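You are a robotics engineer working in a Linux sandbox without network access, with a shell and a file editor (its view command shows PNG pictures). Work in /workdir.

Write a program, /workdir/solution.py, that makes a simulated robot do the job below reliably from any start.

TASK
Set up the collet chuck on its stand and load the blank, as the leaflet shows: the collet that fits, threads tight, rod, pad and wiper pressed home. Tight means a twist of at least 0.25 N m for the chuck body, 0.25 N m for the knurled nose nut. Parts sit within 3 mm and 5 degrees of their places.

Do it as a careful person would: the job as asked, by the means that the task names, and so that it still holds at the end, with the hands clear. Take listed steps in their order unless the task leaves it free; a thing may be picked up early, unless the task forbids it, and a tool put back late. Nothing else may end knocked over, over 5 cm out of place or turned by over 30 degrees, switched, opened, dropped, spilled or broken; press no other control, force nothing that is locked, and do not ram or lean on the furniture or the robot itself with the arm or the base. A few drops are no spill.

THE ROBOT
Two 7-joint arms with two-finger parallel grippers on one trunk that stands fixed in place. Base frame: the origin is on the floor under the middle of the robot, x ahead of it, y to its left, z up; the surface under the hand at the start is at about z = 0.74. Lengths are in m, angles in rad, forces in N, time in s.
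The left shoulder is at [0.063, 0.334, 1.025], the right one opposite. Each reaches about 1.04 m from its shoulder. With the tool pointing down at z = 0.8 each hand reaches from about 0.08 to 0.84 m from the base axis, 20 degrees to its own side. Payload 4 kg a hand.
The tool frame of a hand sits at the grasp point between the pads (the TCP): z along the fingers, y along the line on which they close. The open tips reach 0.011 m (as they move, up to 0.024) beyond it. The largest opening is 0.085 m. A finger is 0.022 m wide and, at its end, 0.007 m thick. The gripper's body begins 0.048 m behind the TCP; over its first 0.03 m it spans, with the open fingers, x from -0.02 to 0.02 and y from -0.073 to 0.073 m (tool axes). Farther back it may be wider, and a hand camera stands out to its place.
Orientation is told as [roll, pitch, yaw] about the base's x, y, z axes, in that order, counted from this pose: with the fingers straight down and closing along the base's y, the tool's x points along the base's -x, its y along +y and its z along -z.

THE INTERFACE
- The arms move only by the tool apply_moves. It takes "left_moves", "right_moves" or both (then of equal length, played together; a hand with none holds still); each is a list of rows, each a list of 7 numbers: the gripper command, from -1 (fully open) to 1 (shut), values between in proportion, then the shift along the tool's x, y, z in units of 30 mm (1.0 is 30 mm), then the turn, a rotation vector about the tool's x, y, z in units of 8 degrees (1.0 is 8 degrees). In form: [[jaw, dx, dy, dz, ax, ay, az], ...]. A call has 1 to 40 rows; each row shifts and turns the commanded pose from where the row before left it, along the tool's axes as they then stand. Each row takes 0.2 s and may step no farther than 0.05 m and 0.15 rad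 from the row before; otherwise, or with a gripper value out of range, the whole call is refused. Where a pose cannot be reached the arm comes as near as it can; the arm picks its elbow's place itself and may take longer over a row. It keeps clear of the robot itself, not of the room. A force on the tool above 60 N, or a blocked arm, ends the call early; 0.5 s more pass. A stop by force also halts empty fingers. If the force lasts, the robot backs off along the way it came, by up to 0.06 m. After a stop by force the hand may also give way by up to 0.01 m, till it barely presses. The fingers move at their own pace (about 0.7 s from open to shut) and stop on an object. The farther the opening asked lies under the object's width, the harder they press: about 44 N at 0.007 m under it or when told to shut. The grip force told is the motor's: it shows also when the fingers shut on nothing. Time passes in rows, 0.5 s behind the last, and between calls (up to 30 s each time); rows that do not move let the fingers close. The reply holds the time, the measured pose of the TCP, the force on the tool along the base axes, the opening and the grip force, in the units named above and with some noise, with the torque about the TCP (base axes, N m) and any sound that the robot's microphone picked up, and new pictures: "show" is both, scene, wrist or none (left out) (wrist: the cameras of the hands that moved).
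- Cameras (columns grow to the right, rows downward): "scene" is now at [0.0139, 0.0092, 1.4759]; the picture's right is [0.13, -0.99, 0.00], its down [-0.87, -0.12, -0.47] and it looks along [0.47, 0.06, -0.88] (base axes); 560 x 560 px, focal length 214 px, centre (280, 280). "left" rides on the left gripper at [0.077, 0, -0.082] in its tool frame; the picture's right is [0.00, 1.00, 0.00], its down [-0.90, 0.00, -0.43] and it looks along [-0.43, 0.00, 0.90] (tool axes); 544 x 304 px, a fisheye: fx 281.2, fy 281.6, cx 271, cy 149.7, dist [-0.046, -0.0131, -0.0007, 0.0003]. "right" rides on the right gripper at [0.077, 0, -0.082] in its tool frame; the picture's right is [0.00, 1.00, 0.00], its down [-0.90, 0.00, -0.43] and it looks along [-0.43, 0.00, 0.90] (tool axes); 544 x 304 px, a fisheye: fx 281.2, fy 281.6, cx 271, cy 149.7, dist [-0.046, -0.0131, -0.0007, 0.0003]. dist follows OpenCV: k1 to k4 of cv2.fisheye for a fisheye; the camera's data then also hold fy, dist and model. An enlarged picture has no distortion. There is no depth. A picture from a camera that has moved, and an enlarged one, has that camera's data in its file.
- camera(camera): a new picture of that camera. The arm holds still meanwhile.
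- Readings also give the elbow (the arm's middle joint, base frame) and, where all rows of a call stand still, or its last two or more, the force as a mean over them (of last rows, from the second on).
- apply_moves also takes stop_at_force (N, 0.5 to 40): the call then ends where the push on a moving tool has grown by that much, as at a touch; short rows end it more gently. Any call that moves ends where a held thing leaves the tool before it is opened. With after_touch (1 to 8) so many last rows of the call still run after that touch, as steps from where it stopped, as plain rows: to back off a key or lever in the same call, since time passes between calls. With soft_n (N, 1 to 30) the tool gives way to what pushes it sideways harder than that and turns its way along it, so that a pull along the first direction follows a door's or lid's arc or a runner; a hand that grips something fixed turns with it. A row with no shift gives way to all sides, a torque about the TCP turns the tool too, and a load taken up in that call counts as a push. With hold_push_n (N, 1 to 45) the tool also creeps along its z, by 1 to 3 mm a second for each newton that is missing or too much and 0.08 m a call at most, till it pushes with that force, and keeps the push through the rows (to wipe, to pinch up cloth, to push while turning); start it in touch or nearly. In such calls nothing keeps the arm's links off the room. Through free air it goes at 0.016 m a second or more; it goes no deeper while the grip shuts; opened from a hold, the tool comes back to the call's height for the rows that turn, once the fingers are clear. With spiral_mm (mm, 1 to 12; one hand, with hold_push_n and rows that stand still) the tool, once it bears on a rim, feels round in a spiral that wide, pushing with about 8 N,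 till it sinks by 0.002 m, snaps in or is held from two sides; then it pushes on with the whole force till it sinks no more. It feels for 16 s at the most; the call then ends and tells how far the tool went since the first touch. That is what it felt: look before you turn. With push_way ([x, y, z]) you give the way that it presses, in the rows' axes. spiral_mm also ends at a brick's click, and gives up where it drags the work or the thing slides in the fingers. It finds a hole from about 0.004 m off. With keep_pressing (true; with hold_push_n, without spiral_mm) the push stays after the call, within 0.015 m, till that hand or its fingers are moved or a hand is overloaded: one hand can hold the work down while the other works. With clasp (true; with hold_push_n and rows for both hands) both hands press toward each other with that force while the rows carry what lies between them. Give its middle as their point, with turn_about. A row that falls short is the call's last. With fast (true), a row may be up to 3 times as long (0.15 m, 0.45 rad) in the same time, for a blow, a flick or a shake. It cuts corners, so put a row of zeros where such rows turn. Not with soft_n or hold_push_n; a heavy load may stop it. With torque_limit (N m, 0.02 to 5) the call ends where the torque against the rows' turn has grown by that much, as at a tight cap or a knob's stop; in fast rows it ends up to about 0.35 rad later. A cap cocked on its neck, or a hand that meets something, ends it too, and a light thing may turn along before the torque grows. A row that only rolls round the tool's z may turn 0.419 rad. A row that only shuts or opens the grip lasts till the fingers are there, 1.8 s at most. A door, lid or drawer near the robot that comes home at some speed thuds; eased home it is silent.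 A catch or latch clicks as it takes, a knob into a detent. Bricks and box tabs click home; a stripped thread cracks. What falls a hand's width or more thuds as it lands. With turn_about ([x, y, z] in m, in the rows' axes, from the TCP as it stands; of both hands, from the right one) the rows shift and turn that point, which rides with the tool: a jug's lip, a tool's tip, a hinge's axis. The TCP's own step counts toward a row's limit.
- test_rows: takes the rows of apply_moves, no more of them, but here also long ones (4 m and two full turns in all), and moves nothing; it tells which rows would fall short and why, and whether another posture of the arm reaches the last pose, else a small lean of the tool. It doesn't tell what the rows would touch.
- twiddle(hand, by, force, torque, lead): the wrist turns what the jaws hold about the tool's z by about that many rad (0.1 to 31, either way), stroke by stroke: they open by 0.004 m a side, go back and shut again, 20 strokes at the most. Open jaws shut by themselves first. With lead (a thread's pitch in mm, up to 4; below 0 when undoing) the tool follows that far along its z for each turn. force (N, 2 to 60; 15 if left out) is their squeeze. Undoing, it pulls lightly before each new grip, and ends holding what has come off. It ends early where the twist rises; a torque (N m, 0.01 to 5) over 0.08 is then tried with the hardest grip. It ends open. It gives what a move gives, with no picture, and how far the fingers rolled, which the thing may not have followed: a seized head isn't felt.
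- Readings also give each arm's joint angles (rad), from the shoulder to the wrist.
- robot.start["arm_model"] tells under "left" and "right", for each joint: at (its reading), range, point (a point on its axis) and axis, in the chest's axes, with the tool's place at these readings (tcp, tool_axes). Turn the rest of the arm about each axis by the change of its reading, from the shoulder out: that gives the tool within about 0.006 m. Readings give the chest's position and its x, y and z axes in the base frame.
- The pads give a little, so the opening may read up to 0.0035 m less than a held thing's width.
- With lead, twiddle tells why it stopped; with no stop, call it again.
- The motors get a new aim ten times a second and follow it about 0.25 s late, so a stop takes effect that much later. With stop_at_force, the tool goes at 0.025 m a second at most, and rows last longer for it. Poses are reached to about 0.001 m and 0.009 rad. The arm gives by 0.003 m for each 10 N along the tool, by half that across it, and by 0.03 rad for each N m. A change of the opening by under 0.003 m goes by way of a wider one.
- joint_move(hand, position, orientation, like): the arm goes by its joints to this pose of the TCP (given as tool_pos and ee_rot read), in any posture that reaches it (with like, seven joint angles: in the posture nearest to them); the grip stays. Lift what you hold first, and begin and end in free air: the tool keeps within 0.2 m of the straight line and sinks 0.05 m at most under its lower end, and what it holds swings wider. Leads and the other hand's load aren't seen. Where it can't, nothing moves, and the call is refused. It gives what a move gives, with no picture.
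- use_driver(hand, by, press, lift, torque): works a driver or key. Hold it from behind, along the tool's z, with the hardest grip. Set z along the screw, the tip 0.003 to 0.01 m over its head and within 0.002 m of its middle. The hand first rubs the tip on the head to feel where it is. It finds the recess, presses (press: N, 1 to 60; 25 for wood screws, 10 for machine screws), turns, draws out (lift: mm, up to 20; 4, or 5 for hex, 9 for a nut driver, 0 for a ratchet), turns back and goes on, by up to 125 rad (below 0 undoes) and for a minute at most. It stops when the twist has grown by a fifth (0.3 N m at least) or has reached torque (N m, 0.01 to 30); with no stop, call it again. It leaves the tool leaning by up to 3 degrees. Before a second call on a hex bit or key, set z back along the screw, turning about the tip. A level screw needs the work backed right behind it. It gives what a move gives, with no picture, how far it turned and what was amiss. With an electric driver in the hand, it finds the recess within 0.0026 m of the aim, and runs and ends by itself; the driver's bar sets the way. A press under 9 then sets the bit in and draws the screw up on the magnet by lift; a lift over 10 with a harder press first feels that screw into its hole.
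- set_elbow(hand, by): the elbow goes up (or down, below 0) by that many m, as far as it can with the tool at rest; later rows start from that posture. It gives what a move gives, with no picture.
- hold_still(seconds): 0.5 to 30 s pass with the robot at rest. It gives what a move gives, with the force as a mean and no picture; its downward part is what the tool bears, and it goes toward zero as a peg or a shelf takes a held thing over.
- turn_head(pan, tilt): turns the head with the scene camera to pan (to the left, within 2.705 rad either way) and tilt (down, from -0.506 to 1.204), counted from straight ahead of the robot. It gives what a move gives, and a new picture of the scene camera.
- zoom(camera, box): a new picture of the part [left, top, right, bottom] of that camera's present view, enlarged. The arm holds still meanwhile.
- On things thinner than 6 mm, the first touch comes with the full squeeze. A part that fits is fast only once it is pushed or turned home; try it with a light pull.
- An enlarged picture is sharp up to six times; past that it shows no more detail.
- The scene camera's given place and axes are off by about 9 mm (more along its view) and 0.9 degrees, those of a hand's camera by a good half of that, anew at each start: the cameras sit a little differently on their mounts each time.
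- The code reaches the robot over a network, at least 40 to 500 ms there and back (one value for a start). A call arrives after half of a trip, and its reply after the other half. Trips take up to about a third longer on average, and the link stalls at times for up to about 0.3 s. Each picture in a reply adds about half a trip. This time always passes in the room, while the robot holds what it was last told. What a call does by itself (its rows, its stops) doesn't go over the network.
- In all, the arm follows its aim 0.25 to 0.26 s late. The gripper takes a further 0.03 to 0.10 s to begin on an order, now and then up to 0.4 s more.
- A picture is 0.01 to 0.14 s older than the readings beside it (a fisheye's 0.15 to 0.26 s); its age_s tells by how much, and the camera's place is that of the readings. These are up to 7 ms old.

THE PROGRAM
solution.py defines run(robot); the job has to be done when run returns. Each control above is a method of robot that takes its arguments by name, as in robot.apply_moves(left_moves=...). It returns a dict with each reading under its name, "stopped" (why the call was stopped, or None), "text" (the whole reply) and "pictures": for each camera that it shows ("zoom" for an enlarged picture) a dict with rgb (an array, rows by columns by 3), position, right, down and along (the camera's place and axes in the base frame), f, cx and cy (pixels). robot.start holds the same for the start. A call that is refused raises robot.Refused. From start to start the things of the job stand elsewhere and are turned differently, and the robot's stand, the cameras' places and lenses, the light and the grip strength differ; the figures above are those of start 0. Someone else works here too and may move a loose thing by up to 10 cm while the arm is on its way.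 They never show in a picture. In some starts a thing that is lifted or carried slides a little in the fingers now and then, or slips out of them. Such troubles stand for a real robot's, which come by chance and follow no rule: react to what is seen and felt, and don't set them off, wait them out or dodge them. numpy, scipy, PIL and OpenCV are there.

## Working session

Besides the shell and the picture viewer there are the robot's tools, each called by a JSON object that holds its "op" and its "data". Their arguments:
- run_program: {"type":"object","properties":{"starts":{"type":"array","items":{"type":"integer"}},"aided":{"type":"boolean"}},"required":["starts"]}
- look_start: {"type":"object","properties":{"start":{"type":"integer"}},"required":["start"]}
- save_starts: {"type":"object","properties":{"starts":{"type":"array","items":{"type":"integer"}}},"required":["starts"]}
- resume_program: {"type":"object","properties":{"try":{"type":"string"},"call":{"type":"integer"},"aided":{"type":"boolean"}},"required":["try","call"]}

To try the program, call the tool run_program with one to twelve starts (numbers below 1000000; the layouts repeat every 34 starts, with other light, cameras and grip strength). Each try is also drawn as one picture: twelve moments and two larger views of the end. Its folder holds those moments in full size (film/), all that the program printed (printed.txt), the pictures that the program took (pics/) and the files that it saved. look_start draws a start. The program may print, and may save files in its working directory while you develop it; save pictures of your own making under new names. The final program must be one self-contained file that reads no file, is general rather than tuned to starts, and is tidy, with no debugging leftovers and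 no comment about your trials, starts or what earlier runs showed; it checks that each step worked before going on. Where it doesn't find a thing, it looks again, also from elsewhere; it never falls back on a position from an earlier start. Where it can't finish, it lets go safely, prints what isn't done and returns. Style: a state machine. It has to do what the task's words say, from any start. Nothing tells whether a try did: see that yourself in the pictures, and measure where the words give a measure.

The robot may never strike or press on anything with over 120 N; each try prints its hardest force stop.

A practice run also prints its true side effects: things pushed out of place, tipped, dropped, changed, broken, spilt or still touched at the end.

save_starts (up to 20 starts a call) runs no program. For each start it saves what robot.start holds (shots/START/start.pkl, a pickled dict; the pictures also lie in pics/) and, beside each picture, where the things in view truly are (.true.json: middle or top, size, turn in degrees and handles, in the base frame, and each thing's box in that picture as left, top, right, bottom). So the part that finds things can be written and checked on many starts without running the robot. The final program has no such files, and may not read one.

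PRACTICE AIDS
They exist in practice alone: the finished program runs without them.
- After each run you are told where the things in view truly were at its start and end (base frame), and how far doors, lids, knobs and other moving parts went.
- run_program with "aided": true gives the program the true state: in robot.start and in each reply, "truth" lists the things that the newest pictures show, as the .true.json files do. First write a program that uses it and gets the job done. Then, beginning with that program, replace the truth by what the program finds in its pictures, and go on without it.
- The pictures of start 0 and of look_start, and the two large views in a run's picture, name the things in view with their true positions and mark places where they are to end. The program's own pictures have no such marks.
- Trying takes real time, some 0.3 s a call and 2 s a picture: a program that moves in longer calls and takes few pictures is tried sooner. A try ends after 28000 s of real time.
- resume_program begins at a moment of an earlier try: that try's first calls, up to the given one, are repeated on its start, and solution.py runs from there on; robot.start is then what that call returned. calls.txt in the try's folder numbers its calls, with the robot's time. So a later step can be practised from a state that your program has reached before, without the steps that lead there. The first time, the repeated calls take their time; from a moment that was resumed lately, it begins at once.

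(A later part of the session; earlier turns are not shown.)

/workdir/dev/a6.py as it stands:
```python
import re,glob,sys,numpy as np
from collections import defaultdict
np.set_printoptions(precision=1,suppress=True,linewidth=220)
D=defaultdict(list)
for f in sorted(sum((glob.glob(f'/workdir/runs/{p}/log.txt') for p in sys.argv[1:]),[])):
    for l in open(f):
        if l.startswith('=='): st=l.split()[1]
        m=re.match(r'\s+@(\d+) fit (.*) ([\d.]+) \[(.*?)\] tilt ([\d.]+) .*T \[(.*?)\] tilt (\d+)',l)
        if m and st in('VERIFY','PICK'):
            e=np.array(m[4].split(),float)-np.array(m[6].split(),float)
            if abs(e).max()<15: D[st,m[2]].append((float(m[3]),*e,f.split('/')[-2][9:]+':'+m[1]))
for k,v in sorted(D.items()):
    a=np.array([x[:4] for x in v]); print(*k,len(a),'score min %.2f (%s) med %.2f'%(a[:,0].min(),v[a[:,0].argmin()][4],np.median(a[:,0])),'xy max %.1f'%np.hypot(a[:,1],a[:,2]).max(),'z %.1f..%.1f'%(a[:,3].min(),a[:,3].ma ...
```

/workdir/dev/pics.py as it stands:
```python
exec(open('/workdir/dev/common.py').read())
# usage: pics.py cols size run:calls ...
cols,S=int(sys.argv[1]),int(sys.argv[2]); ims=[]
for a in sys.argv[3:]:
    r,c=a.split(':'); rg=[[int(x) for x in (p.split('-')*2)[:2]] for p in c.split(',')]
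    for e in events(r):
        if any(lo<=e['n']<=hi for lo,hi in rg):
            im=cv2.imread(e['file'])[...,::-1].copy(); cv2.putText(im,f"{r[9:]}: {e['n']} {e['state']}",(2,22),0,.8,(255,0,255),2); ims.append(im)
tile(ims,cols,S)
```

```bash
cd /workdir && sed -n 1,350p src/60_job.py
```

```text
# ---------------------------------------------------------------- the leaflet

class Band:
    """Where the pads bear on a part: its width there, and the heights between which the finger tips end, in mm."""

    def __init__(self, width, low=0, high=0):
        self.width, self.low, self.high = width * MM, low * MM, high * MM


@dataclass(frozen=True)
class Step:
    """One picture of the leaflet."""
    solid: Solid
    seat: float  # the height of the part's foot over the bench when it is home
    band: Band  # by which it is put on
    spare_bands: tuple = ()  # by which it may also be taken when it has fallen over
    pressed: bool = False
    pitch: float = 0.0  # of its thread

    THREAD_TURNS = 3

    @property
    def overhang(self):
        """How far the part's foot is from the TCP when it is held to be put on."""
        return self.band.low + tip_reach(self.band.width)

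    def has_landed(self, pose):
        """Whether the part is down as far as it goes without being turned or pressed."""
        return pose.foot[2] - BENCH - self.seat < self.THREAD_TURNS * self.pitch + (5.5 if self.pressed else 3.5) * MM

    def is_home(self, pose):
        return pose.foot[2] - BENCH - self.seat < (2.3 if self.pitch else 3.5) * MM

    def grips(self, pose):
        """Bands and tool axes that hold the part across its diameter, and by its ends where it lies on its side."""
        bands = [self.band, *self.spare_bands] if pose.tilt > 0.1 else [self.band]
        if abs(pose.axis[2]) > 0.6:
            plain, ways = UP * np.sign(pose.axis[2]), product(bands, np.radians(np.arange(0, 360, 10)), [0])
        else:
            plain = unit(at_height(pose.axis, 0))
            headings = np.arctan2(plain[1], plain[0]) + np.array([0, np.pi])
            ways = [*product(bands, headings, np.arange(-2, 3) * 0.2),
                    *product([Band(self.solid.height / MM)], headings + np.pi / 2, [0])]
        frame = rot(swing(plain, pose.axis))
        return [(band, frame @ rot(roll * plain) @ tool_axes(yaw, lean))
                for (band, yaw, roll), lean in product(ways, np.arange(-10, 11) * 0.1)]

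    def grip_position(self, pose, axes, band):
        """Where a tool with these axes has the part's axis cross the leading corner of its pads, above the bench."""
        across, closing, along = axes.T
        if by_the_ends(pose.into(pose.foot, axes)):
            end, onward = self.solid.middle(pose) + (self.solid.radius - 2 * MM) * along, along
        elif along @ pose.axis < 0.3:
            end, onward = pose.along(band.low), -pose.axis
        else:
            end, onward = pose.along(band.high), pose.axis
        sine, cosine = across @ onward, along @ onward
        tip = end - 7 * MM * sine / max(cosine, abs(sine)) * across + 5 * MM * abs(sine) * along
        tip -= ((tip - end) @ onward + Arm.FINGER_HALF_WIDTH * abs(sine)) * onward
        position = tip - tip_reach(band.width) * along
        sunk = max(0, (1.5 + 8 * abs(closing[2])) * MM - headroom(Arm.hull(band.width)[:1], position, axes))
        upward = unit(UP - closing[2] * closing)
        return position + sunk / upward[2] * upward + min(sunk, 3 * MM) * (onward - (onward @ upward) * upward)

    def pinched(self, held, band):
        """Whether the pads close on the band of the part so held, and on nothing else of it."""
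        if clearance(Arm.hull(band.width + 3 * MM), np.zeros(3), np.eye(3), held.place(self.solid.shell)) < MM:
            return False
        axis = np.outer(np.arange(0, self.solid.height, MM), UP)
        across, _, along = held.place(axis).T
        depths = np.minimum(Arm.FINGER_HALF_WIDTH - np.abs(across), tip_reach(band.width) - along)
        on_band = self.solid.depths(axis + [band.width / 2 - MM, 0, 0]) > 0
        return depths.min() > 0 if by_the_ends(held) else np.sum(depths[on_band] > 1.5 * MM) >= 3

    def laying(self, held):
        """The most upright way to lay down the part so held: its tilt, the tool's lean and the TCP's place."""
        slant = np.arctan2(held.axis[0], -held.axis[2])
        ways = [(tilt, slant - np.copysign(tilt, slant)) for tilt in self.solid.rests]
        for tilt, lean in [(self.solid.rests[1], 0.0)] if by_the_ends(held) else ways:
            axes = tool_axes(0, lean)
            position = (BENCH + self.solid.rest_height(tilt)) * UP - axes @ self.solid.middle(held)
            if abs(lean) < 1.1 and headroom(Arm.hull(self.band.width)[2:], position, axes) > 8 * MM:
                return tilt, lean, position
        return None


def by_the_ends(held):
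    """Whether a part with this pose in the tool's frame has its axis on the line on which the fingers close."""
    return abs(held.axis[1]) > 0.5


STEPS = (
    Step(ROD, 48 * MM, Band(12, 24.5, 42), (Band(12, 29, 42), Band(22, 11, 26)), pressed=True),
    Step(PAD, 82 * MM, Band(21, 2.5, 12), pressed=True),
    Step(SPACER, 40 * MM, Band(56, 2, 8)),
    Step(BODY, 50 * MM, Band(54, 22, 40), pitch=3.5 * MM),
    Step(RED_COLLET, 88 * MM, Band(43, 26, 37)),
    Step(BLANK, 96 * MM, Band(25, 40, 68), (Band(25, 24, 46),), pressed=True),
    Step(THRUST_RING, 124 * MM, Band(43, 2, 7)),
    Step(NUT, 103.5 * MM, Band(58, 8, 29), pitch=1.5 * MM),
    Step(WIPER, 133.5 * MM, Band(42, 7, 12), pressed=True),
)


# ---------------------------------------------------------------- the job

@dataclass(order=True)
class Grasp:
    cost: float
    arm: Arm = field(compare=False)
    part: Pose = field(compare=False)
    axes: np.ndarray = field(compare=False)
    band: Band = field(compare=False)
    opening: float = field(compare=False)


class State(Enum):
    SURVEY = auto()
    CALIBRATE = auto()
    NEXT_STEP = auto()
    LOCATE = auto()
    SEARCH = auto()
    PICK = auto()
    INSPECT = auto()
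    SET_DOWN = auto()
    ALIGN = auto()
    INSERT = auto()
    PRESS = auto()
    SCREW = auto()
    VERIFY = auto()
    RECOVER = auto()
    WITHDRAW = auto()
    DONE = auto()


class Job:
    """The state machine. Each state is the method of the same name, and returns the next state."""

    MOST_TROUBLES, MOST_STATES = 8, 80  # for one step
    RISE = 50 * MM  # this far above a grip, the finger tips are clear of the part
    PLAY, LEAST_PLAY = 16 * MM, 5 * MM  # how much wider than a part the fingers open
    MARGIN = 20 * MM  # how far a travelling hand and its load stay from everything
    TIGHT, AMPLY_TIGHT = 0.3, 0.5  # N m; the pads of a weak gripper slip between the two

    def __init__(self, robot):
        self.link = Link(robot)
        self.arms = [Arm(self.link, side) for side in ("left", "right")]
        self.bench = Bench()
        self.scene_axes, self.scene_error = np.eye(3), np.zeros(6)
        self.step = None
        self.held = None  # the pose of the part in the tool's frame
        self.held_width = 0.0
        self.tried = []  # the grasps tried in this step
        self.last_seen = None  # where the part was when it was last seen or felt
        self.aim = None  # the stand's axis, as seen past the part in the hand
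        self.fastened = False
        self.states = self.troubles = self.troubles_with_grip = 0

    def run(self):
        state = State.SURVEY
        while state is not State.DONE:
            self.states += 1
            if self.states > self.MOST_STATES or self.troubles > self.MOST_TROUBLES:
                state = State.WITHDRAW
            try:
                state = getattr(self, state.name.lower())()
            except Trouble as trouble:
                print(f"{state.name}: {trouble}")
                self.troubles += 1
                state = State.DONE if state is State.WITHDRAW else State.RECOVER
        missing = [step.solid.name for step in STEPS if step.solid not in self.bench.seats]
        print(f"Not done: {', '.join(missing)}." if missing else "The chuck is set up and the blank is loaded.")

    # States

    def survey(self):
        """Finds the stand, the loose things and the wall with the head camera."""
        for arm in self.arms:
            arm.park()
        views = self.scene_views(pan=0.15 * (-1) ** self.troubles * min(self.troubles, 2))
        stand = max((match for view in views for match in view.search(STAND)), default=None)
        if not stand or stand.score < SEEN:
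            raise Trouble("the stand is not in sight")
        self.bench.stand = stand.pose
        self.bench.observe(views)
        self.bench.find_wall(views)
        self.scene_axes = views[0].axes
        return State.CALIBRATE

    def calibrate(self):
        """Shows the stand to each hand camera from several sides, which tells how the camera is mounted."""
        middle = self.bench.stand.along(40 * MM)
        for arm in sorted(self.arms, key=lambda arm: -length(middle - arm.shoulder)):
            self.use(arm)
            views, poses = [], []
            mirrored = arm.spin > np.pi
            for spin, distance, lean in ((0.8, 0.18, 0), (1.2, 0.11, 0.3), (2.4, 0.1, 0), (3.9, 0.1, 0)):
                self.travel(*arm.view_pose(middle, distance, 2 * np.pi - spin if mirrored else spin, lean))
                view = arm.picture(middle, 0.085)
                match = max(view.search(STAND), default=None)
                if match:
                    match = view.fit(STAND, view.settle(STAND, match.pose).pose, 6 * MM * np.eye(3), 0.01 * LEVEL)
                if not match or match.score < SEEN:
                    raise Trouble(f"the {arm.side} camera does not show the stand")
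                views.append(view)
                poses.append(match.pose)
                middle = at_height(match.pose.foot, middle[2])
            arm.mount_error, arm.stand = calibrate(views, poses)
        shift = self.arm.stand.foot - self.bench.stand.foot
        self.scene_error[:3] += shift @ self.scene_axes
        self.bench.shift(shift)
        return State.NEXT_STEP

    def next_step(self):
        self.step = next((step for step in STEPS if step.solid not in self.bench.seats), None)
        self.states = self.troubles = 0
        self.fastened, self.tried = False, []
        return State.LOCATE if self.step else State.WITHDRAW

    def locate(self):
        """Looks from above at the part, where it should stand, and at its neighbours."""
        solid = self.step.solid
        self.last_seen = solid.middle(self.bench.loose.get(solid, self.bench.stand))
        if solid not in self.bench.loose or self.bench.loose[solid].tilt > 0.1:
            return State.SEARCH
        grasp = self.plan_grasp()
        self.use(grasp.arm)
        view = self.look_at(self.last_seen, self.arm.spin_at(self.last_seen, grasp.axes), 0.15, 0.2)
        if solid in self.bench.observe([view]):
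            return State.PICK
        del self.bench.loose[solid]
        return State.SEARCH

    def search(self):
        """Examines one likely place after another till the part is found, however it lies."""
        solid, visited = self.step.solid, []
        left_there = bool(self.bench.loose.pop(solid, None))
        self.bench.lost = solid
        for place in self.leads(left_there):
            if all(apart(place, other) > 20 * MM for other in visited):
                visited.append(place)
                match = self.examine(place)
                if match.score > SEEN and self.bench.accessible(solid.middle(match.pose)):
                    pose = self.bench.loose[solid] = solid.righted(match.pose)
                    self.bench.lost, self.last_seen = None, solid.middle(pose)
                    return State.VERIFY if self.engaged(pose) else State.PICK
        print(f"SEARCH: the {solid.name} is not to be found")
        return State.WITHDRAW

    def pick(self):
        """Grasps the part, looking again from just above it and before the fingers shut."""
        step, grasp = self.step, self.plan_grasp()
        self.use(grasp.arm)
        arm, pose, axes = self.arm, grasp.part, grasp.axes
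        self.tried.append(grasp)
        arm.opening = grasp.opening
        self.travel(step.grip_position(pose, axes, grasp.band) + self.RISE * UP, axes)
        for rise, go in ((10 * MM, arm.move), (0, arm.steer)):
            seen = self.look_again(pose)
            pose, axes = seen, rot(swing(pose.axis, seen.axis)) @ axes
            go(step.grip_position(pose, axes, grasp.band) + rise * UP, axes)
        arm.grip(0)
        if abs(arm.read("width") - grasp.band.width + MM) > 3.5 * MM:
            raise Trouble(f"the fingers did not close on the {step.solid.name}")
        self.held, self.held_width = pose.into(arm.position, arm.axes), arm.read("width")
        self.fastened, self.troubles_with_grip = False, 0
        del self.bench.loose[step.solid]
        return State.INSPECT

    def inspect(self):
        """Lifts the part and sees whether this hand can put it on as it holds it."""
        step = self.step
        self.lift_clear()
        self.look_at_held()
        slid = self.held.foot[2] - step.overhang
        secure = -2 * MM < slid < 0.4 * (step.solid.height - step.band.low)
        return State.ALIGN if secure and self.held_straight() and self.assembles(self.arm) else State.SET_DOWN

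    def set_down(self):
        """Puts the part on a free spot, as upright as may be, where a hand can take it anew."""
        self.lift_clear()
        position, axes = self.plan_spot()
        self.carry(position + 14 * MM * UP, axes)
        self.arm.lower(26 * MM, 4)
        self.bench.loose[self.step.solid] = self.held.out_of(position, axes)
        self.let_go()
        return State.LOCATE

    def align(self):
        """Carries the part over the stack and centres it there by sight."""
        arm, top = self.arm, self.bench.top
        upright = arm.upright_at(arm.stand.foot, arm.spin)
        self.carry(*self.tool_for(Pose.upright(arm.stand.foot, top + self.MARGIN), upright))
        self.look_at_held()
        if not self.held_straight():
            raise Trouble(f"the {self.step.solid.name} has turned in the fingers")
        self.aim = self.look_at_stand().foot
        arm.steer(*self.tool_for(Pose.upright(self.aim, top + 3 * MM), upright))
        return State.INSERT

    def insert(self):
        """Lowers the part along the stand's axis till it has landed, feeling round where it catches on an edge."""
        arm, step = self.arm, self.step
        self.link.sound = ""
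        for force, feel_round in ((7, False), (10, False), (10, True), (10, True)):
            if feel_round:
                arm.play([arm.row()] * 3, hold_push_n=10, spiral_mm=3)
            self.lower_held(force)
            if not step.has_landed(self.held_pose()):
                self.look_at_held()
            if step.has_landed(self.held_pose()):
                break
        else:
            raise Trouble(f"the {step.solid.name} does not go down")
        self.bench.loose[step.solid] = Pose(at_height(self.aim, self.held_pose().foot[2]), UP)
        if step.pitch:
            return State.SCREW
        if step.pressed and not self.link.sound.endswith("snap"):
            arm.lower(12 * MM, 18)
        self.let_go()
        self.fastened = self.link.sound.endswith("snap")
        return State.VERIFY

    def press(self):
        """Presses on the part's top face with the finger tips, astride of the blank where that stands out."""
        arm, step = self.arm, self.step
        arm.opening = 2 * BLANK.radius + 5 * MM if BLANK in self.bench.seats else 0
        face = BENCH + step.seat + step.solid.height + tip_reach(arm.opening)
        upright = arm.upright_at(arm.stand.foot, arm.spin)
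        self.travel(at_height(arm.stand.foot, face + 35 * MM), upright)
        arm.steer(at_height(arm.stand.foot, face + 23 * MM), upright)
        self.fastened = arm.lower(60 * MM, 28) and abs(arm.position[2] - face) < 2 * MM
        arm.move(arm.position + 30 * MM * UP)
        return State.VERIFY

    def screw(self):
        """Turns the part down its thread till it is tight, and confirms that with a further, harder stroke."""
        arm, step = self.arm, self.step
        upright = arm.upright_at(arm.stand.foot, arm.spin)
        grip = step.grip_position(self.bench.loose[step.solid], upright, step.band)
        self.held, arm.opening = None, step.band.width + self.PLAY
        if length(arm.position - grip) > 5 * MM:
            arm.grip(arm.opening)
            self.travel(grip + self.RISE * UP, upright)
            arm.steer(grip, upright)
        if self.fastened:  # tight before it is home: the thread has not taken properly
            arm.twist(-2 * np.pi, 2 * self.AMPLY_TIGHT, step.pitch)
        for _ in range(Step.THREAD_TURNS + 3):
            self.fastened = (arm.twist(2 * np.pi, self.TIGHT, step.pitch)
```

```bash
cd /workdir && sed -n 351,700p src/60_job.py; cat dev/logger.py dev/ha.py dev/ed.py
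```

```text
                             and any(arm.twist(0.7, torque, step.pitch) for torque in (self.AMPLY_TIGHT, self.TIGHT)))
            if self.fastened or apart(arm.position, grip) > 5 * MM:
                break
        self.let_go()
        return State.VERIFY

    def verify(self):
        """Sees whether the part is home."""
        step = self.step
        match = self.look_at_stack()
        if match.score < SEEN or not self.engaged(match.pose):
            raise Trouble(f"the {step.solid.name} does not sit on the stand")
        self.bench.loose[step.solid] = Pose(at_height(self.arm.stand.foot, match.pose.foot[2]), UP)
        if (step.pitch or step.pressed) and not (self.fastened and step.is_home(match.pose)):
            return State.SCREW if step.pitch else State.PRESS
        del self.bench.loose[step.solid]
        self.bench.seats[step.solid] = step.seat
        return State.NEXT_STEP

    def recover(self):
        """Takes up the step again from how things now are."""
        if not self.step:
            return State.SURVEY
        if self.gripping():
            self.troubles_with_grip += 1
            return State.INSPECT if self.troubles_with_grip == 1 else State.SET_DOWN
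        if self.held:
            self.last_seen = self.step.solid.middle(self.held_pose())
        self.let_go()
        return State.SEARCH

    def withdraw(self):
        """Sets down what is held, and takes the hand away."""
        if self.gripping():
            self.set_down()
        elif self.step:
            self.let_go()
        if self.bench.stand:
            self.rest()
        return State.DONE

    # Looking

    def scene_views(self, pan=0.0):
        """Enlarged views from the head that cover the bench within the arms' reach."""
        whole = View(self.link.call("turn_head", pan=pan, tilt=0.9)["pictures"]["scene"])
        points = np.array([(x, y, BENCH) for x in (0.48, 0.8) for y in (-0.48, -0.16, 0.16, 0.48)])
        return [self.link.zoom("scene", pixel, 0.2 * whole.focal / depth, self.scene_error)
                for pixel, depth in zip(whole.project(points), (points - whole.eye) @ whole.axes[:, 2])]

    def look_at(self, point, spin, distance, radius):
        """A view of this much around the point, from this distance or as near as there is room."""
        self.arm.opening = Arm.MAX_OPENING
        obstacles, hull = self.bench.obstacles(), self.hull()
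        for farther in np.arange(0, 0.2, 0.02):
            pose = self.arm.view_pose(point, distance + farther, spin)
            if clearance(hull, *pose, obstacles) > self.MARGIN:
                break
        self.travel(*pose)
        return self.arm.picture(point, radius)

    def leads(self, left_there):
        """Places where the lost part may be: at or near where it last was, on the stack, then all over the bench."""
        def sightings_around(place, spin, count):
            self.use_nearer(place)
            return self.bench.sightings([self.look_at(at_height(place, BENCH), spin, 0.18, 0.2)], count)

        stand = self.arm.stand.foot
        if apart(self.last_seen, stand) < 30 * MM:
            yield stand
        if left_there:
            yield self.last_seen
        yield from sightings_around(self.last_seen, self.arm.spin, 3)
        yield self.last_seen
        self.rest()
        yield from self.bench.sightings(self.scene_views(), 3)
        yield stand
        yield from (stand + rot(UP * angle) @ [STAND.radius, 0, 0] for angle in np.arange(8) * np.pi / 4)
        grid = lattice((LEVEL[0], 0.2, 0.2), (LEVEL[1], 0.48, 0.24)) + [0.55, 0, 0]
        for number, place in enumerate(sorted(grid, key=lambda place: apart(place, self.last_seen))):
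            yield from sightings_around(place, (2.0, 4.3)[number % 2], 1)

    def examine(self, place):
        """The best match of the part near this place, from two sides."""
        solid = self.step.solid
        self.use_nearer(place)
        arm, low, high = self.arm, 0.0, 15 * MM
        if apart(place, arm.stand.foot) < 10 * MM:
            low, high = self.step.seat - 20 * MM, self.bench.top
        low, high = at_height(place, BENCH + low), at_height(place, BENCH + high + solid.extent)
        middle, first = (low + high) / 2, np.clip(arm.spin, 1.0, 5.3)
        wide_views, close_views = [], []
        for spin in (first, first + np.copysign(1.8, np.pi - first)):
            wide_views.append(self.look_at(middle, spin, 0.1, 0.15))
            close_views.append(arm.picture(middle, solid.extent + 45 * MM))
        for view in wide_views:
            view.disregard(pose.place(thing.shell) for thing, pose in self.bench.loose.items())
        return identify(solid, wide_views, close_views, low, high, self.bench.around(place, arm.stand))

    def look_again(self, pose):
        """The loose part's pose, from a close view of where it was last seen."""
        solid = self.step.solid
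        others = self.bench.around(pose.foot, self.arm.stand, without=solid)
        view = self.arm.picture(solid.middle(pose), solid.extent + 25 * MM)
        match = view.best_match(solid, [pose], level_grid(6 * MM, 0.4 * MM), others)
        match = view.fit(solid, match.pose, *SLIDING, others)
        if match.score < SEEN:
            raise Trouble(f"the {solid.name} is not where it was")
        self.bench.loose[solid], self.last_seen = match.pose, solid.middle(match.pose)
        return match.pose

    def look_at_held(self):
        """Measures how the part sits between the fingers: as it did, or slid, or swung."""
        arm, solid, last = self.arm, self.step.solid, self.held_pose()
        across, closing, along = arm.axes.T
        others = self.bench.stack(arm.stand) if last.foot[2] < BENCH + self.bench.top and self.over_stack(last) else []
        view = arm.picture(solid.middle(last), solid.extent + 25 * MM)
        if not self.gripping():
            raise Trouble(f"the {solid.name} has left the fingers")
        pinch = arm.position + (tip_reach(arm.read("width")) - 5 * MM) * along
        slides = lattice((across, 7 * MM, 0.6 * MM), (closing, 2.5 * MM, 0.5 * MM), (along, 20 * MM, MM))
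        guesses = (([0], lattice((across, 1.2 * MM, 0.4 * MM), (closing, 4 * MM, 0.4 * MM)), 0.0),
                   ([0], slides + 9 * MM * along, 0.0),
                   (np.arange(-6, 7) * 0.08, slides + 9 * MM * along, 0.05))
        best = Match(0.0, last)
        for angles, shifts, swinging in guesses:
            match = view.best_match(solid, [last.turned(closing * angle, pinch) for angle in angles], shifts, others)
            match = view.fit(solid, match.pose, np.array([across, closing, 2 * along]) * MM,
                             np.array([swinging * closing]), others)
            if match.score > best.score + 0.03:
                best = match
        if best.score < 0.8 * SEEN:
            raise Trouble(f"the {solid.name} does not show between the fingers")
        self.held, self.last_seen = best.pose.into(arm.position, arm.axes), solid.middle(best.pose)

    def look_at_stand(self):
        """The stand's pose, seen past the part in the hand."""
        arm = self.arm
        view = arm.picture(arm.stand.along(30 * MM), 0.08)
        others = self.bench.stack(arm.stand)[1:] + [(self.step.solid, self.held_pose())]
        match = view.fit(STAND, arm.stand, np.eye(3) * MM, others=others)
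        return match.pose if match.score > SEEN else arm.stand

    def look_at_stack(self):
        """The best match of the part on the stand's axis."""
        arm, step = self.arm, self.step
        home = Pose.upright(arm.stand.foot, step.seat)
        top = max(self.bench.top, step.seat + step.solid.height)
        arm.opening = Arm.MAX_OPENING
        self.travel(*arm.view_pose(arm.stand.along(top), 45 * MM, arm.spin))
        view = arm.picture(step.solid.middle(home), step.solid.extent + 25 * MM)
        others = self.bench.stack(arm.stand)
        shifts = lattice((UP, 14 * MM, 0.7 * MM), *((way, 1.5 * MM, 0.5 * MM) for way in LEVEL)) + 10 * MM * UP
        match = view.best_match(step.solid, [home], shifts, others)
        return view.fit(step.solid, match.pose, np.diag([0.5, 0.5, 2]) * MM, 0.01 * LEVEL, others)

    # Judging and planning

    def gripping(self):
        return bool(self.held) and self.arm.read("width") > 0.5 * self.held_width

    def held_straight(self):
        return self.held.axis[2] < -np.cos(0.06) and abs(self.held.foot[0]) < 3 * MM

    def held_pose(self):
        return self.held.out_of(self.arm.position, self.arm.axes)

    def over_stack(self, pose):
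        return apart(self.step.solid.middle(pose), self.arm.stand.foot) < 20 * MM

    def engaged(self, pose):
        """Whether the part sits squarely on the stack, so that no more than turning or pressing is left."""
        return pose.tilt < 0.06 and apart(pose.foot, self.arm.stand.foot) < 4 * MM and self.step.has_landed(pose)

    def assembles(self, arm):
        """Whether the arm reaches over the stack with the part upright."""
        height = BENCH + self.bench.top + self.MARGIN + self.step.overhang
        return arm.reaches(at_height(arm.stand.foot, height), TOOL_DOWN)

    def tool_for(self, goal, axes):
        """The tool pose, with axes near these, that brings the held part to the goal."""
        axes = rot(swing(axes @ self.held.axis, goal.axis)) @ axes
        return goal.foot - axes @ self.held.foot, axes

    def hull(self):
        """The boxes around the working hand and its load, or around its fingers as they are and as they are told."""
        boxes = Arm.hull(self.arm.read("width"))
        if not self.held:
            return np.concatenate([boxes, Arm.hull(self.arm.opening)[:3]])
        shell = self.held.place(self.step.solid.shell)
        return np.concatenate([boxes, [np.transpose([shell.min(axis=0), shell.max(axis=0)])]])

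    def plan_grasp(self):
        """The grasp with room for the hand that leaves the fewest further moves."""
        grasp = min(self.grasps(self.bench.loose[self.step.solid]), default=None)
        if not grasp:
            raise Trouble(f"no hand gets at the {self.step.solid.name}")
        return grasp

    def grasps(self, part):
        """The grasps of the part at this pose for which there is reach and room."""
        step, solid = self.step, self.step.solid
        poses = [part, solid.reversed(part)] if solid.reversible and part.tilt > 1 else [part]
        obstacles = self.bench.obstacles(without=solid)
        obstacles = obstacles[np.linalg.norm(obstacles - part.foot, axis=1) < 0.35]
        for pose, (band, axes) in ((pose, grip) for pose in poses for grip in step.grips(pose)):
            position = step.grip_position(pose, axes, band)
            above, held = position + self.RISE * UP, pose.into(position, axes)
            arms = [arm for arm in self.arms if arm.reaches(position, axes) and arm.reaches(above, axes)
                    and Arm.SPIN_RANGE[0] < arm.spin_at(position, axes) < Arm.SPIN_RANGE[1]]
            hull = Arm.hull(band.width + self.LEAST_PLAY)
            laying = arms and headroom(hull[2:], position, axes) > 8 * MM and step.laying(held)
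            if not laying or not step.pinched(held, band):
                continue
            tilt, slant, _ = laying
            room = min(clearance(hull, place, axes, obstacles) for place in np.linspace(position, above, 3))
            opening = min(band.width + min(self.LEAST_PLAY + room, self.PLAY), Arm.MAX_OPENING)
            repeated = sum(length(grasp.part.foot - pose.foot) < 5 * MM and length(grasp.axes - axes) < 0.5
                           for grasp in self.tried)
            for arm in arms if room > 0 else []:
                spin, direct = arm.spin_at(position, axes), tilt == 0 and abs(slant) < 0.05 and self.assembles(arm)
                further_moves = 3 * (not direct) + 6 * tilt + 3 * by_the_ends(held) + 2 * repeated
                awkwardness = (3 * max(abs(slant), length(split_axes(axes)[1])) + 2 * arm.stretch(position, axes)
                               + 4 * abs(axes[2, 1]) + 0.5 * (arm is not self.arm)
                               + 0.1 * abs(spin - arm.spin) + 0.05 * abs(spin - np.pi))
                tightness = max(13 * MM - room, 0) ** 2 / (4 * MM) ** 2 - 20 * room
                yield Grasp(further_moves + awkwardness + tightness, arm, pose, axes, band, opening)

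    def plan_spot(self):
        """The tool pose that puts the held part on a free spot where it can well be taken again."""
        solid, obstacles, hull, options = self.step.solid, self.bench.obstacles(), self.hull(), []
        for cost, position, axes in sorted(self.spots(obstacles), key=lambda spot: spot[0]):
            new = all(apart(position, other) + 0.05 * length(axes - turned) > 0.08 for _, other, turned in options)
            if new and clearance(hull, position, axes, obstacles) > 30 * MM:
                grasps = self.grasps(solid.righted(self.held.out_of(position, axes)))
                options.append((3 * cost + min((grasp.cost for grasp in grasps), default=100), position, axes))
            if len(options) == 6:
                break
        if not options:
            raise Trouble("there is no free spot within reach")
        return min(options, key=lambda option: option[0])[1:]

    def spots(self, obstacles):
        """Tool poses, each with a cost, that lay the held part down within reach of the hand that takes it next."""
        arm, laying = self.arm, self.step.laying(self.held)
        taker = arm if self.assembles(arm) else min(self.arms, key=lambda each: apart(each.stand.foot, each.shoulder))
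        if not laying:
            raise Trouble(f"the {self.step.solid.name} cannot be laid down as it is held")
        tilt, lean, offset = laying
        for spot in lattice((LEVEL[0], 0.18, 0.03), (LEVEL[1], 0.45, 0.03)) + [0.54, 0, 0]:
            room = np.linalg.norm((obstacles - spot)[:, :2], axis=1).min()
            if room < 0.06 or not taker.reaches(at_height(spot, BENCH + 0.25), TOOL_DOWN):
                continue
            outward = at_height(spot - arm.shoulder, 0)
            for spin in np.linspace(0.8, 5.5, 13):
                yaw = arm.bearing(spot) - spin
                position, axes = spot + rot(UP * yaw) @ offset, tool_axes(yaw, lean)
                if arm.reaches(position, axes) and arm.reaches(position + 0.1 * UP, axes):
                    hard_to_raise = abs(unit(outward) @ axes @ self.held.axis) + 3 * abs(length(outward) - 0.5)
                    cost = (length(position - arm.position) + length(position - arm.stand.foot)
                            + 20 * max(0.11 - room, 0) + 0.1 * abs(spin - arm.spin) + tilt * hard_to_raise)
                    yield cost, position, axes

    # Moving

    def use(self, arm):
        """Makes this the working arm; the other one rests."""
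        if arm is not self.arm:
            self.rest()
            self.arm = arm

    def use_nearer(self, place):
        self.use(min(self.arms, key=lambda arm: max(apart(place, arm.shoulder), 0.6) - 0.06 * (arm is self.arm)))

    def rest(self):
        if length(self.arm.position - self.arm.rest) > 0.02:
            self.travel(self.arm.rest, self.arm.upright_at(self.arm.rest, self.arm.spin))

    def travel(self, position, axes):
        """Takes the empty hand to the pose: up as far as need be to clear everything, across, and down."""
        arm, step = self.arm, 35 * MM
        heights = self.least_heights(arm.line(position, axes, 15 * MM), self.bench.obstacles())
        height = max(*heights, min(arm.position[2], position[2]))
        line = arm.line(position, axes, step)
        across = [(arm.within_reach(at_height(place, height), turned), turned) for place, turned in line]
        arm.follow([line[0], *across, line[-1]], step)

    def carry(self, position, axes):
        """Takes the held part to the pose gently and low: round what is in the way, or else over it."""
        arm, step = self.arm, 16 * MM
        line = arm.line(position, axes, 0.8 * step)
        places, turns = map(np.array, zip(*line))
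        detours = self.bench.detours(places, self.step.solid.radius + 15 * MM + self.MARGIN)
        places = next((way for way in detours if all(map(arm.reaches, way[1:-1], turns[1:-1]))), places)
        obstacles = np.concatenate([self.bench.obstacles(), self.bench.over_stand()])
        heights = maximum_filter1d(self.least_heights(zip(places, turns), obstacles), 3)
        across = [(arm.within_reach(at_height(place, height), turned), turned)
                  for place, height, turned in zip(places, heights, turns)]
        arm.follow([line[0], *across, line[-1]], step)

    def least_heights(self, poses, obstacles):
        hull = self.hull()
        return [least_height(hull, *pose, obstacles, self.MARGIN) for pose in poses]

    def lift_clear(self):
        """Lifts the held part off the bench, or squares it with the stack and draws it off that."""
        arm, solid, pose = self.arm, self.step.solid, self.held_pose()
        on_stack = self.over_stack(pose)
        if on_stack and 0.06 < pose.tilt < 0.8:
            highest_on_foot = pose.foot[2] + solid.radius * np.sin(pose.tilt)
            arm.move(*self.tool_for(Pose(at_height(arm.stand.foot, highest_on_foot), UP), arm.axes), step=4 * MM)
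        lowest = self.held_pose().place(solid.shell)[:, 2].min()
        rise = BENCH + self.bench.top * on_stack + self.MARGIN - lowest
        if rise > 5 * MM:
            arm.move(arm.within_reach(arm.position + rise * UP, arm.axes), step=10 * MM)

    def lower_held(self, force):
        """Lowers the held part, keeping it on the stand's axis, till it bears with this force."""
        arm, step = self.arm, self.step
        limit = arm.push + force
        for _ in range(20):
            foot = self.held_pose().foot
            free = length(arm.read("contact_force")[:2]) < 3
            touched = arm.lower(8 * MM, max(limit - arm.push, 1), aside=at_height(self.aim - foot, 0) * free)
            if not self.gripping():
                raise Trouble(f"the {step.solid.name} has left the fingers")
            if touched or self.held_pose().foot[2] < BENCH + step.seat - 5 * MM:
                break

    def let_go(self):
        """Opens the fingers and lifts them clear of the part."""
        arm = self.arm
        self.held = None
        arm.grip(arm.opening or min(max(self.step.band.width, arm.read("width")) + self.PLAY, Arm.MAX_OPENING))
        arm.move(arm.within_reach(arm.position + self.RISE * UP, arm.axes))


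def run(robot):
    Job(robot).run()


import pickle, traceback, time as _time
S=['']
def run(robot):
    np.set_printoptions(suppress=True,linewidth=200,precision=1)
    F=open('log.txt','w'); N=[0]; T={}; EV=[]
    def log(*a): print(*a,file=F,flush=True)
    for t in robot.start.get('truth') or []: T[t['name']]=t
    job=Job(robot); call0=Link.call
    def tru():
        if not job.step: return ''
        t=next((t for n,t in T.items() if n.endswith(job.step.solid.name)),None)
        return t and f"| T {np.array(t['centre'])*1000-[0,0,740]} tilt {t['tilt']} yaw {t['yaw']}"
    def call(self,control,**kw):
        N[0]+=1; r=call0(self,control,**kw)
        for t in r.get('truth') or []:
            o=T.get(t['name'])
            if o and 'carton' not in t['name'] and length(np.subtract(o['centre'],t['centre']))>.0025 and not((job.held or S[0]=='screw') and t['name'].endswith(job.step.solid.name)): log('      MOVED',t['name'],o['centre'],t['centre'],t['tilt'])
            T[t['name']]=t
        a=next((a for a in job.arms if a.side+'_moves' in kw or kw.get('hand')==a.side),None)
        if a:
            ex=[l[:150] for l in r['text'].split('\n') if not l.startswith(("left_","right_","chest","head","time")) and "joints allow" not in l]
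            log(f"  #{N[0]} {r['time']} {a.side[0]} {control[:5]}{len(kw.get(a.side+'_moves',[]))}",*[f'{k[:9]}={v}' for k,v in kw.items() if k in('stop_at_force','hold_push_n','torque_limit')],'p',a.position*1000-[0,0,740],'spin %.1f lean %.3f'%(a.spin,length(split_axes(a.axes)[1])),'F',np.array(a.read('contact_force')),'w',round(a.read('width')*1000,1),*([a.read('finger_force')] if S[0]=='inspect' else []),*ex,*(['J',np.array(a.read('joint angles'))] if len(kw.get(a.side+'_moves',[0]*99))>12 else []))
        if control=='zoom':
            a=job.arm
            EV.append(dict(n=N[0],state=S[0],why=[f.name for f in traceback.extract_stack()][-5:-2],cam=kw['camera'],pic={k:v for k,v in r['pictures']['zoom'].items() if k!='rgb'},pose=(a.position,a.axes),width=a.read('width'),mount=a.mount_error if kw['camera']!='scene' else job.scene_error.copy(),stand=a.stand and a.stand.foot,truth=dict(T),loose={s.name:(p.foot,p.axis) for s,p in job.bench.loose.items()},part=job.step and job.step.solid.name,held=job.held and (job.held.foot,job.held.axis)))
        return r
    Link.call=call
    def wrap(name):
        f=getattr(Job,name)
        def g(self):
            S[0]=name; log('==',name.upper(),job.step.solid.name if job.step else '',f'(call {N[0]}) cpu {_time.process_time():.0f}')
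            try: r=f(self)
            except Trouble as e: log('!! TROUBLE',e,tru()); raise
            if name=='calibrate':
                for a in job.arms: log('   cal',a.mount_error*1000,a.stand.foot*1000)
            if name=='survey': log('   missing',[s.name for s in LOOSE if s not in job.bench.loose])
            return r
        setattr(Job,name,g)
    for s in State:
        if s is not State.DONE: wrap(s.name.lower())
    fit0=View.fit
    def fit(self,solid,*a,**k):
        m=fit0(self,solid,*a,**k)
        if S[0]=='search': return m
        h=m.pose.into(job.arm.position,job.arm.axes)
        log(f'    @{N[0]} fit',solid.name[-10:],round(m.score,2),m.pose.along(solid.height/2 if solid is not STAND else 0)*1000-[0,0,740],'tilt %.1f'%np.degrees(m.pose.tilt),'tool',h.foot*1000,tru() if solid is not STAND else ''); return m
    View.fit=fit
    ex0=Job.examine
    def examine(self,place):
        t=_time.process_time(); m=ex0(self,place); so=job.step.solid
        if m.pose is None: m.pose=Pose(np.zeros(3),UP)
        for e in EV[-4:]: e.update(place=place,seats={s.name:v for s,v in job.bench.seats.items()},result=(m.score,m.pose.foot,m.pose.axis))
        log(f'    @{N[0]} examine',place[:2]*1000,round(m.score,2),so.middle(m.pose)*1000-[0,0,740],'tilt %.1f'%np.degrees(m.pose.tilt),tru(),'cpu %.0f'%(_time.process_time()-t)); return m
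    Job.examine=examine
    if 'DEV' in globals(): DEV(job,robot,log,T)
    try: job.run()
    except Exception: log('CRASH',traceback.format_exc()); print('CRASH')
    finally: pickle.dump(EV,open('ev.pkl','wb')); F.close()


def DEV(job,robot,log,T):
    rng=np.random.default_rng(int(abs(sum(robot.start['left_tool_pos']))*1e5)+SEED)
    done=set(); al,ex=Job.align,Job.examine
    def align(self):
        arm,so=self.arm,self.step.solid
        if so in done or self.troubles or rng.random()>PDROP: done.add(so); return al(self)
        done.add(so); S[0]='align'
        d=rng.uniform(0,.008) if rng.random()<PSTACK else rng.uniform(.015,.08); way=unit(at_height(arm.position-arm.stand.foot,0))
        if apart(arm.stand.foot+way*d,arm.shoulder)>.66: way=-way
        log('== DROP',so.name,round(d*1000))
        p,A=self.tool_for(Pose.upright(arm.stand.foot+way*d,self.bench.top+20*MM),arm.upright_at(arm.stand.foot,arm.spin))
        self.carry(p,rot(rng.normal(0,.03,3)*[1,1,0])@A)
        self.last_seen=arm.position; self.held=None; arm.grip(min(.085,self.step.width+.03)); self.link.call('hold_still',seconds=1)
        return State.RECOVER
    def examine(self,place):
        if next(t for n,t in T.items() if n.endswith(self.step.solid.name))['centre'][2]<.7:
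            self.troubles=99; raise Trouble('FLOOR')
        return ex(self,place)
    Job.align,Job.examine=align,examine
SEED,PDROP,PSTACK=0,1.0,.5
def sub(f,*pairs):
    s=open(f).read()
    for a,b in zip(pairs[::2],pairs[1::2]):
        assert a in s,(f,a); s=s.replace(a,b)
    open(f,'w').write(s)
def cut(f,a,b,new):
    s=open(f).read(); i=s.index(a); j=s.index(b,i+1); open(f,'w').write(s[:i]+new+s[j:])
H,P,V,B,A,J=['/workdir/src/'+n+'.py' for n in('10_head','20_parts','30_view','40_bench','50_arm','60_job')]
```

```bash
cd /workdir && OMP_NUM_THREADS=1 python3 dev/a6.py '021*' | tail -60; grep -h -E "TROUBLE|CRASH|MOVED" runs/021*/log.txt | cut -c1-220
```

```text
PICK and collet 29 score min 0.63 (68:158) med 0.73 xy max 1.9 z -0.4..0.9
PICK chuck body 26 score min 0.59 (79:152) med 0.70 xy max 1.6 z -0.2..0.9
PICK d nose nut 28 score min 0.71 (73:291) med 0.78 xy max 1.9 z -0.8..0.3
PICK eeve blank 26 score min 0.76 (68:183) med 0.87 xy max 1.8 z 0.0..0.9
PICK hrust ring 32 score min 0.86 (76:302) med 0.90 xy max 1.8 z 0.6..1.6
PICK pacer ring 30 score min 0.85 (68:101) med 0.91 xy max 1.6 z -0.5..0.7
PICK s stop pad 29 score min 0.79 (76:64) med 0.90 xy max 1.9 z 0.1..0.9
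PICK stop rod 28 score min 0.47 (74:33) med 0.79 xy max 1.3 z -0.1..0.5
PICK wiper ring 30 score min 0.83 (68:308) med 0.88 xy max 1.7 z -0.2..0.7
VERIFY and collet 12 score min 0.65 (68:177) med 0.73 xy max 2.3 z 1.0..2.1
VERIFY chuck body 12 score min 0.63 (71:164) med 0.67 xy max 2.2 z -1.4..1.0
VERIFY d nose nut 12 score min 0.64 (77:304) med 0.71 xy max 1.7 z -1.0..0.7
VERIFY eeve blank 24 score min 0.79 (76:274) med 0.87 xy max 2.0 z -1.1..1.0
VERIFY hrust ring 12 score min 0.82 (73:285) med 0.85 xy max 1.7 z 0.6..1.5
VERIFY pacer ring 12 score min 0.76 (71:126) med 0.81 xy max 1.8 z -0.7..0.3
VERIFY s stop pad 12 score min 0.79 (69:82) med 0.89 xy max 1.9 z -0.3..1.0
VERIFY stop rod 12 score min 0.71 (79:56) med 0.77 xy max 1.6 z -0.4..1.7
VERIFY wiper ring 13 score min 0.75 (72:302) med 0.85 xy max 1.5 z 0.4..2.1
      MOVED blue spacer ring [0.719, 0.42, 0.745] [0.816, 0.419, 0.745] 0
!! TROUBLE the blue spacer ring is not where it was | T [816. 419.   5.] tilt 0 yaw 128.0
      MOVED brass stop pad [0.589, 0.008, 0.747] [0.678, -0.008, 0.747] 0
!! TROUBLE the brass stop pad is not where it was | T [678.  -8.   7.] tilt 0 yaw -63.0
      MOVED brass stop pad [0.689, 0.24, 0.747] [0.708, 0.178, 0.747] 0
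!! TROUBLE the brass stop pad is not where it was | T [708. 178.   7.] tilt 0 yaw 156.0
!! TROUBLE the left hand did not arrive: stopped in row 3 (left hand): the held thing left the tool; the commanded pose is now the measured one | T [627. 497.   4.] tilt 0 yaw 130.0
      MOVED red band collet [0.727, -0.163, 0.761] [0.669, -0.154, 0.761] 0
!! TROUBLE the red band collet is not where it was | T [ 669. -154.   21.] tilt 0 yaw 132.0
      MOVED brass stop pad [0.494, 0.017, 0.747] [0.413, 0.018, 0.747] 0
!! TROUBLE the brass stop pad is not where it was | T [413.  18.   7.] tilt 0 yaw -88.0
      MOVED brass stop pad [0.755, 0.057, 0.747] [0.753, 0.12, 0.747] 0
!! TROUBLE the brass stop pad is not where it was | T [753. 120.   7.] tilt 0 yaw 132.0
```

```bash
cd /workdir; awk 'length>120{print FILENAME": "FNR": "length}' src/*.py
```

```text
src/40_bench.py: 75: 124
```

```bash
cd /workdir && sed -n 1,70p runs/021_start74/log.txt | cut -c1-230; OMP_NUM_THREADS=1 python3 dev/pics.py 3 400 021_start74:31,33,35
```

```text
== SURVEY  (call 0) cpu 0
  #1 3.1 l joint0 p [329.5 580.3 300.4] spin 5.3 lean 0.002 F [-0.6  0.2 -0.6] w 85.3 J [-0.8  0.2 -0.   1.7  0.   1.3  2.2]
  #2 6.1 r joint0 p [ 329.4 -579.8  300.3] spin 1.0 lean 0.002 F [-0.2  0.3 -0.6] w 85.5 J [-0.8  0.2 -0.   1.7  0.   1.3  2.2]
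   missing []
== CALIBRATE  (call 11) cpu 10
  #12 26.7 l apply25 p [635.5 -35.1 221.3] spin 5.5 lean 0.035 F [-0.1 -0.7 -0.3] w 85.3 J [ 0.5  1.  -0.5  0.5  0.4  1.6  2.2]
    @13 fit stand 0.82 [650.1 -37.   -1.9] tilt 0.1 tool [ -8.4   0.6 223.5] 
  #14 30.5 l apply10 p [623.7 -19.8 146.1] spin 5.1 lean 0.300 F [ 0.7 -0.8  0.6] w 85.3
    @15 fit stand 0.81 [649.7 -35.5  -1.8] tilt 0.2 tool [  4.6  13.9 150.2] 
  #16 35.1 l apply14 p [649.6 -35.4 140.4] spin 3.9 lean 0.004 F [ 0.6 -0.8 -0.4] w 85.3 J [ 0.5  1.1 -0.1  0.5  0.1  1.5  0.7]
    @17 fit stand 0.86 [643.1 -34.6  -1.9] tilt 0.1 tool [ -2.5   5.5 142.3] 
  #18 39.7 l apply14 p [643.2 -35.3 140. ] spin 2.4 lean 0.002 F [0.4 0.2 0.5] w 85.3 J [ 0.6  1.1  0.1  0.6 -0.1  1.5 -0.7]
    @19 fit stand 0.86 [640.8 -41.4  -1.9] tilt 0.1 tool [ -3.8   5.5 141.9] 
  #20 47.2 l apply28 p [328.7 580.3 300.3] spin 2.4 lean 0.006 F [ 0.1  0.2 -0.4] w 85.3 J [-0.3  0.2  0.6  1.7 -0.1  1.3 -0.6]
  #21 52.9 r apply23 p [643.3 -44.2 219.8] spin 0.8 lean 0.005 F [-0.1 -0.3  0. ] w 85.5 J [ 0.3  1.  -0.4  0.7  0.3  1.6  2.2]
    @22 fit stand 0.83 [647.  -38.5  -6. ] tilt 0.2 tool [ -1.6   7.8 225.7] 
  #23 56.6 r apply10 p [618.8 -52.8 144.8] spin 1.2 lean 0.304 F [0.4 0.1 0.2] w 85.5
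    @24 fit stand 0.79 [648.9 -38.8  -5.1] tilt 0.5 tool [  3.9 -12.6 152.9] 
  #25 61.2 r apply14 p [648.3 -38.4 139.2] spin 2.4 lean 0.004 F [-0.3 -0.4 -0.9] w 85.5 J [ 0.4  1.  -0.   0.8  0.   1.3  0.7]
    @26 fit stand 0.85 [646.3 -42.3  -5.7] tilt 0.2 tool [ -4.8  -0.1 144.9] 
  #27 65.8 r apply14 p [647.  -42.1 139.6] spin 3.9 lean 0.004 F [-0.1 -0.2  0.3] w 85.5 J [ 0.5  1.   0.3  0.8 -0.2  1.4 -0.7]
    @28 fit stand 0.87 [642.3 -41.4  -5.9] tilt 0.2 tool [ -4.5   0.1 145.5] 
   cal [-0.8 -4.7 -4.1 -4.2 -2.2  4.1] [645.6 -39.2 740. ]
   cal [-2.4 -0.2 -6.2 -4.6  1.9 -3.7] [644.8 -39.9 740. ]
== NEXT_STEP  (call 28) cpu 14
== LOCATE stop rod (call 28) cpu 14
  #29 73.2 r apply26 p [ 327.  -581.4  300.1] spin 3.9 lean 0.002 F [ 0.4  1.  -0.6] w 85.5 J [-0.2  0.2  0.7  1.7 -0.1  1.3 -0.6]
  #30 79.0 l apply24 p [817.6 250.9 165.1] spin 3.0 lean 0.238 F [-0.1 -0.1 -0.1] w 85.3 J [ 0.1  1.1  0.1  0.5 -0.1  1.3 -0.1]
== PICK stop rod (call 31) cpu 16
  #32 83.1 l apply7 p [856.9 260.2 102. ] spin 3.0 lean 0.401 F [ 0.  -0.4 -0.3] w 28.5
    @33 fit stop rod 0.47 [865.6 259.1  22.1] tilt 0.0 tool [-31.8   1.3  97.2] | T [865. 258.  22.] tilt 0 yaw 6.0
  #34 85.4 l apply4 p [861.1 258.5  61.6] spin 3.0 lean 0.400 F [ 0.1  1.1 -0.1] w 28.5
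    @35 fit stop rod 0.64 [865.5 258.8  22.3] tilt 0.0 tool [-19.8  -0.2  58.2] | T [865. 258.  22.] tilt 0 yaw 6.0
  #36 87.5 l apply3 p [858.3 257.8  51.9] spin 3.0 lean 0.400 F [ 1.2  0.  -0.3] w 28.5
  #37 88.8 l apply2 p [860.3 259.   51.2] spin 3.0 lean 0.400 F [ 0.   0.5 -0.4] w 28.5
  #38 90.0 l apply2 p [859.7 259.6  52. ] spin 3.1 lean 0.401 F [ 0.3 -0.1 -0.8] w 28.5
  #39 91.2 l apply2 p [859.4 259.4  51.2] spin 3.0 lean 0.401 F [ 0.1 -0.9 -0.2] w 28.5
  #40 92.5 l apply2 p [859.4 259.4  51.3] spin 3.0 lean 0.401 F [ 0.3 -0.2  0. ] w 28.5
  #41 93.7 l apply2 p [859.5 258.3  52.1] spin 3.0 lean 0.393 F [ 0.5 -0.2  0. ] w 28.5
  #42 95.0 l apply2 p [859.5 258.5  51.7] spin 3.0 lean 0.402 F [ 0.3  0.8 -0.7] w 28.5
  #43 96.4 l apply1 p [859.6 258.3  51.8] spin 3.0 lean 0.401 F [-0.8  0.1 -0.1] w 12.0
== INSPECT stop rod (call 43) cpu 16
  #44 97.9 l apply3 p [859.1 258.5  71.4] spin 3.0 lean 0.401 F [ 0.1  0.  -0.2] w 12.0 38.2
    @45 fit stop rod 0.57 [865.2 259.3  41.9] tilt 0.1 tool [-14.5  -0.7  49.9] | T [864. 259.  42.] tilt 0 yaw 6.0
    @45 fit stop rod 0.57 [865.1 259.3  41.4] tilt 0.1 tool [-14.8  -0.7  50.2] | T [864. 259.  42.] tilt 0 yaw 6.0
    @45 fit stop rod 0.57 [865.1 259.3  41.3] tilt 0.1 tool [-14.8  -0.7  50.3] | T [864. 259.  42.] tilt 0 yaw 6.0
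== SET_DOWN stop rod (call 45) cpu 17
  #46 111.8 l apply38 p [474.2 236.9  65.9] spin 2.4 lean 0.396 F [ 0.  -0.1 -1. ] w 12.0 J [ 0.9  0.6  0.6  2.2 -0.1  0.2 -0.9]
  #47 113.8 l apply7 stop_at_f=4 p [475.1 235.5  51.9] spin 2.4 lean 0.396 F [-0.9  0.2  1.4] w 12.0 stopped in row 6 (left hand): the force on the tool changed by as much as was asked; the commanded pose now lies on the row's lin
  #48 115.0 l apply1 p [475.3 235.4  51.9] spin 2.4 lean 0.396 F [-0.1  0.1 -0.1] w 27.9
  #49 116.8 l apply5 p [475.5 235.1 101.5] spin 2.3 lean 0.396 F [-1.1  0.2  0.3] w 27.9
== LOCATE stop rod (call 49) cpu 21
  #50 120.8 l apply8 p [480.2 239.1 173. ] spin 2.4 lean 0.004 F [-0.1 -0.5  0.6] w 85.3
== PICK stop rod (call 51) cpu 23
  #52 125.5 l apply8 p [478.9 237.9  98.5] spin 2.4 lean 0.004 F [-0.1 -1.  -0.1] w 28.4
    @53 fit stop rod 0.81 [479.6 238.7  22. ] tilt 0.0 tool [ 1.2 -0.6 98.5] | T [479. 238.  22.] tilt 0 yaw 38.0
  #54 127.9 l apply4 p [479.2 239.4  58.9] spin 2.4 lean 0.005 F [0.6 0.5 0. ] w 28.4
    @55 fit stop rod 0.8 [479.9 238.7  22.1] tilt 0.0 tool [ 0.2  1.2 58.8] | T [479. 238.  22.] tilt 0 yaw 38.0
  #56 129.8 l apply2 p [480.6 239.1  48.4] spin 2.4 lean 0.003 F [ 0.3 -0.1  0.6] w 28.4
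  #57 131.1 l apply2 p [479.5 238.3  49.5] spin 2.4 lean 0.004 F [ 0.   0.3 -0.5] w 28.4
  #58 132.3 l apply2 p [479.2 239.2  48.4] spin 2.4 lean 0.005 F [ 0.5 -0.7  0.9] w 28.4
  #59 133.6 l apply2 p [480.9 239.1  48.8] spin 2.4 lean 0.004 F [-0.1 -0.6 -0.1] w 28.4
  #60 134.8 l apply2 p [479.9 238.   49.9] spin 2.4 lean 0.006 F [-0.3  0.1 -0.4] w 28.4
  #61 136.0 l apply2 p [479.6 239.2  48.6] spin 2.4 lean 0.004 F [ 0.4 -0.3 -0.7] w 28.4
  #62 137.3 l apply2 p [479.7 239.2  48.7] spin 2.4 lean 0.004 F [0.4 0.5 0.2] w 28.4
  #63 138.7 l apply1 p [480.  239.2  49.6] spin 2.4 lean 0.006 F [0.  1.2 0. ] w 12.0
== INSPECT stop rod (call 63) cpu 24
  #64 140.2 l apply3 p [479.9 239.1  68.8] spin 2.4 lean 0.005 F [ 0.  -0.6 -0.4] w 12.0 37.7
    @65 fit stop rod 0.73 [479.4 239.3  40.9] tilt 0.1 tool [-0.6 -0.2 49.9] | T [479. 239.  41.] tilt 0 yaw 38.0
    @65 fit stop rod 0.74 [479.2 239.1  40.6] tilt 0.1 tool [-0.8 -0.2 50.2] | T [479. 239.  41.] tilt 0 yaw 38.0
```

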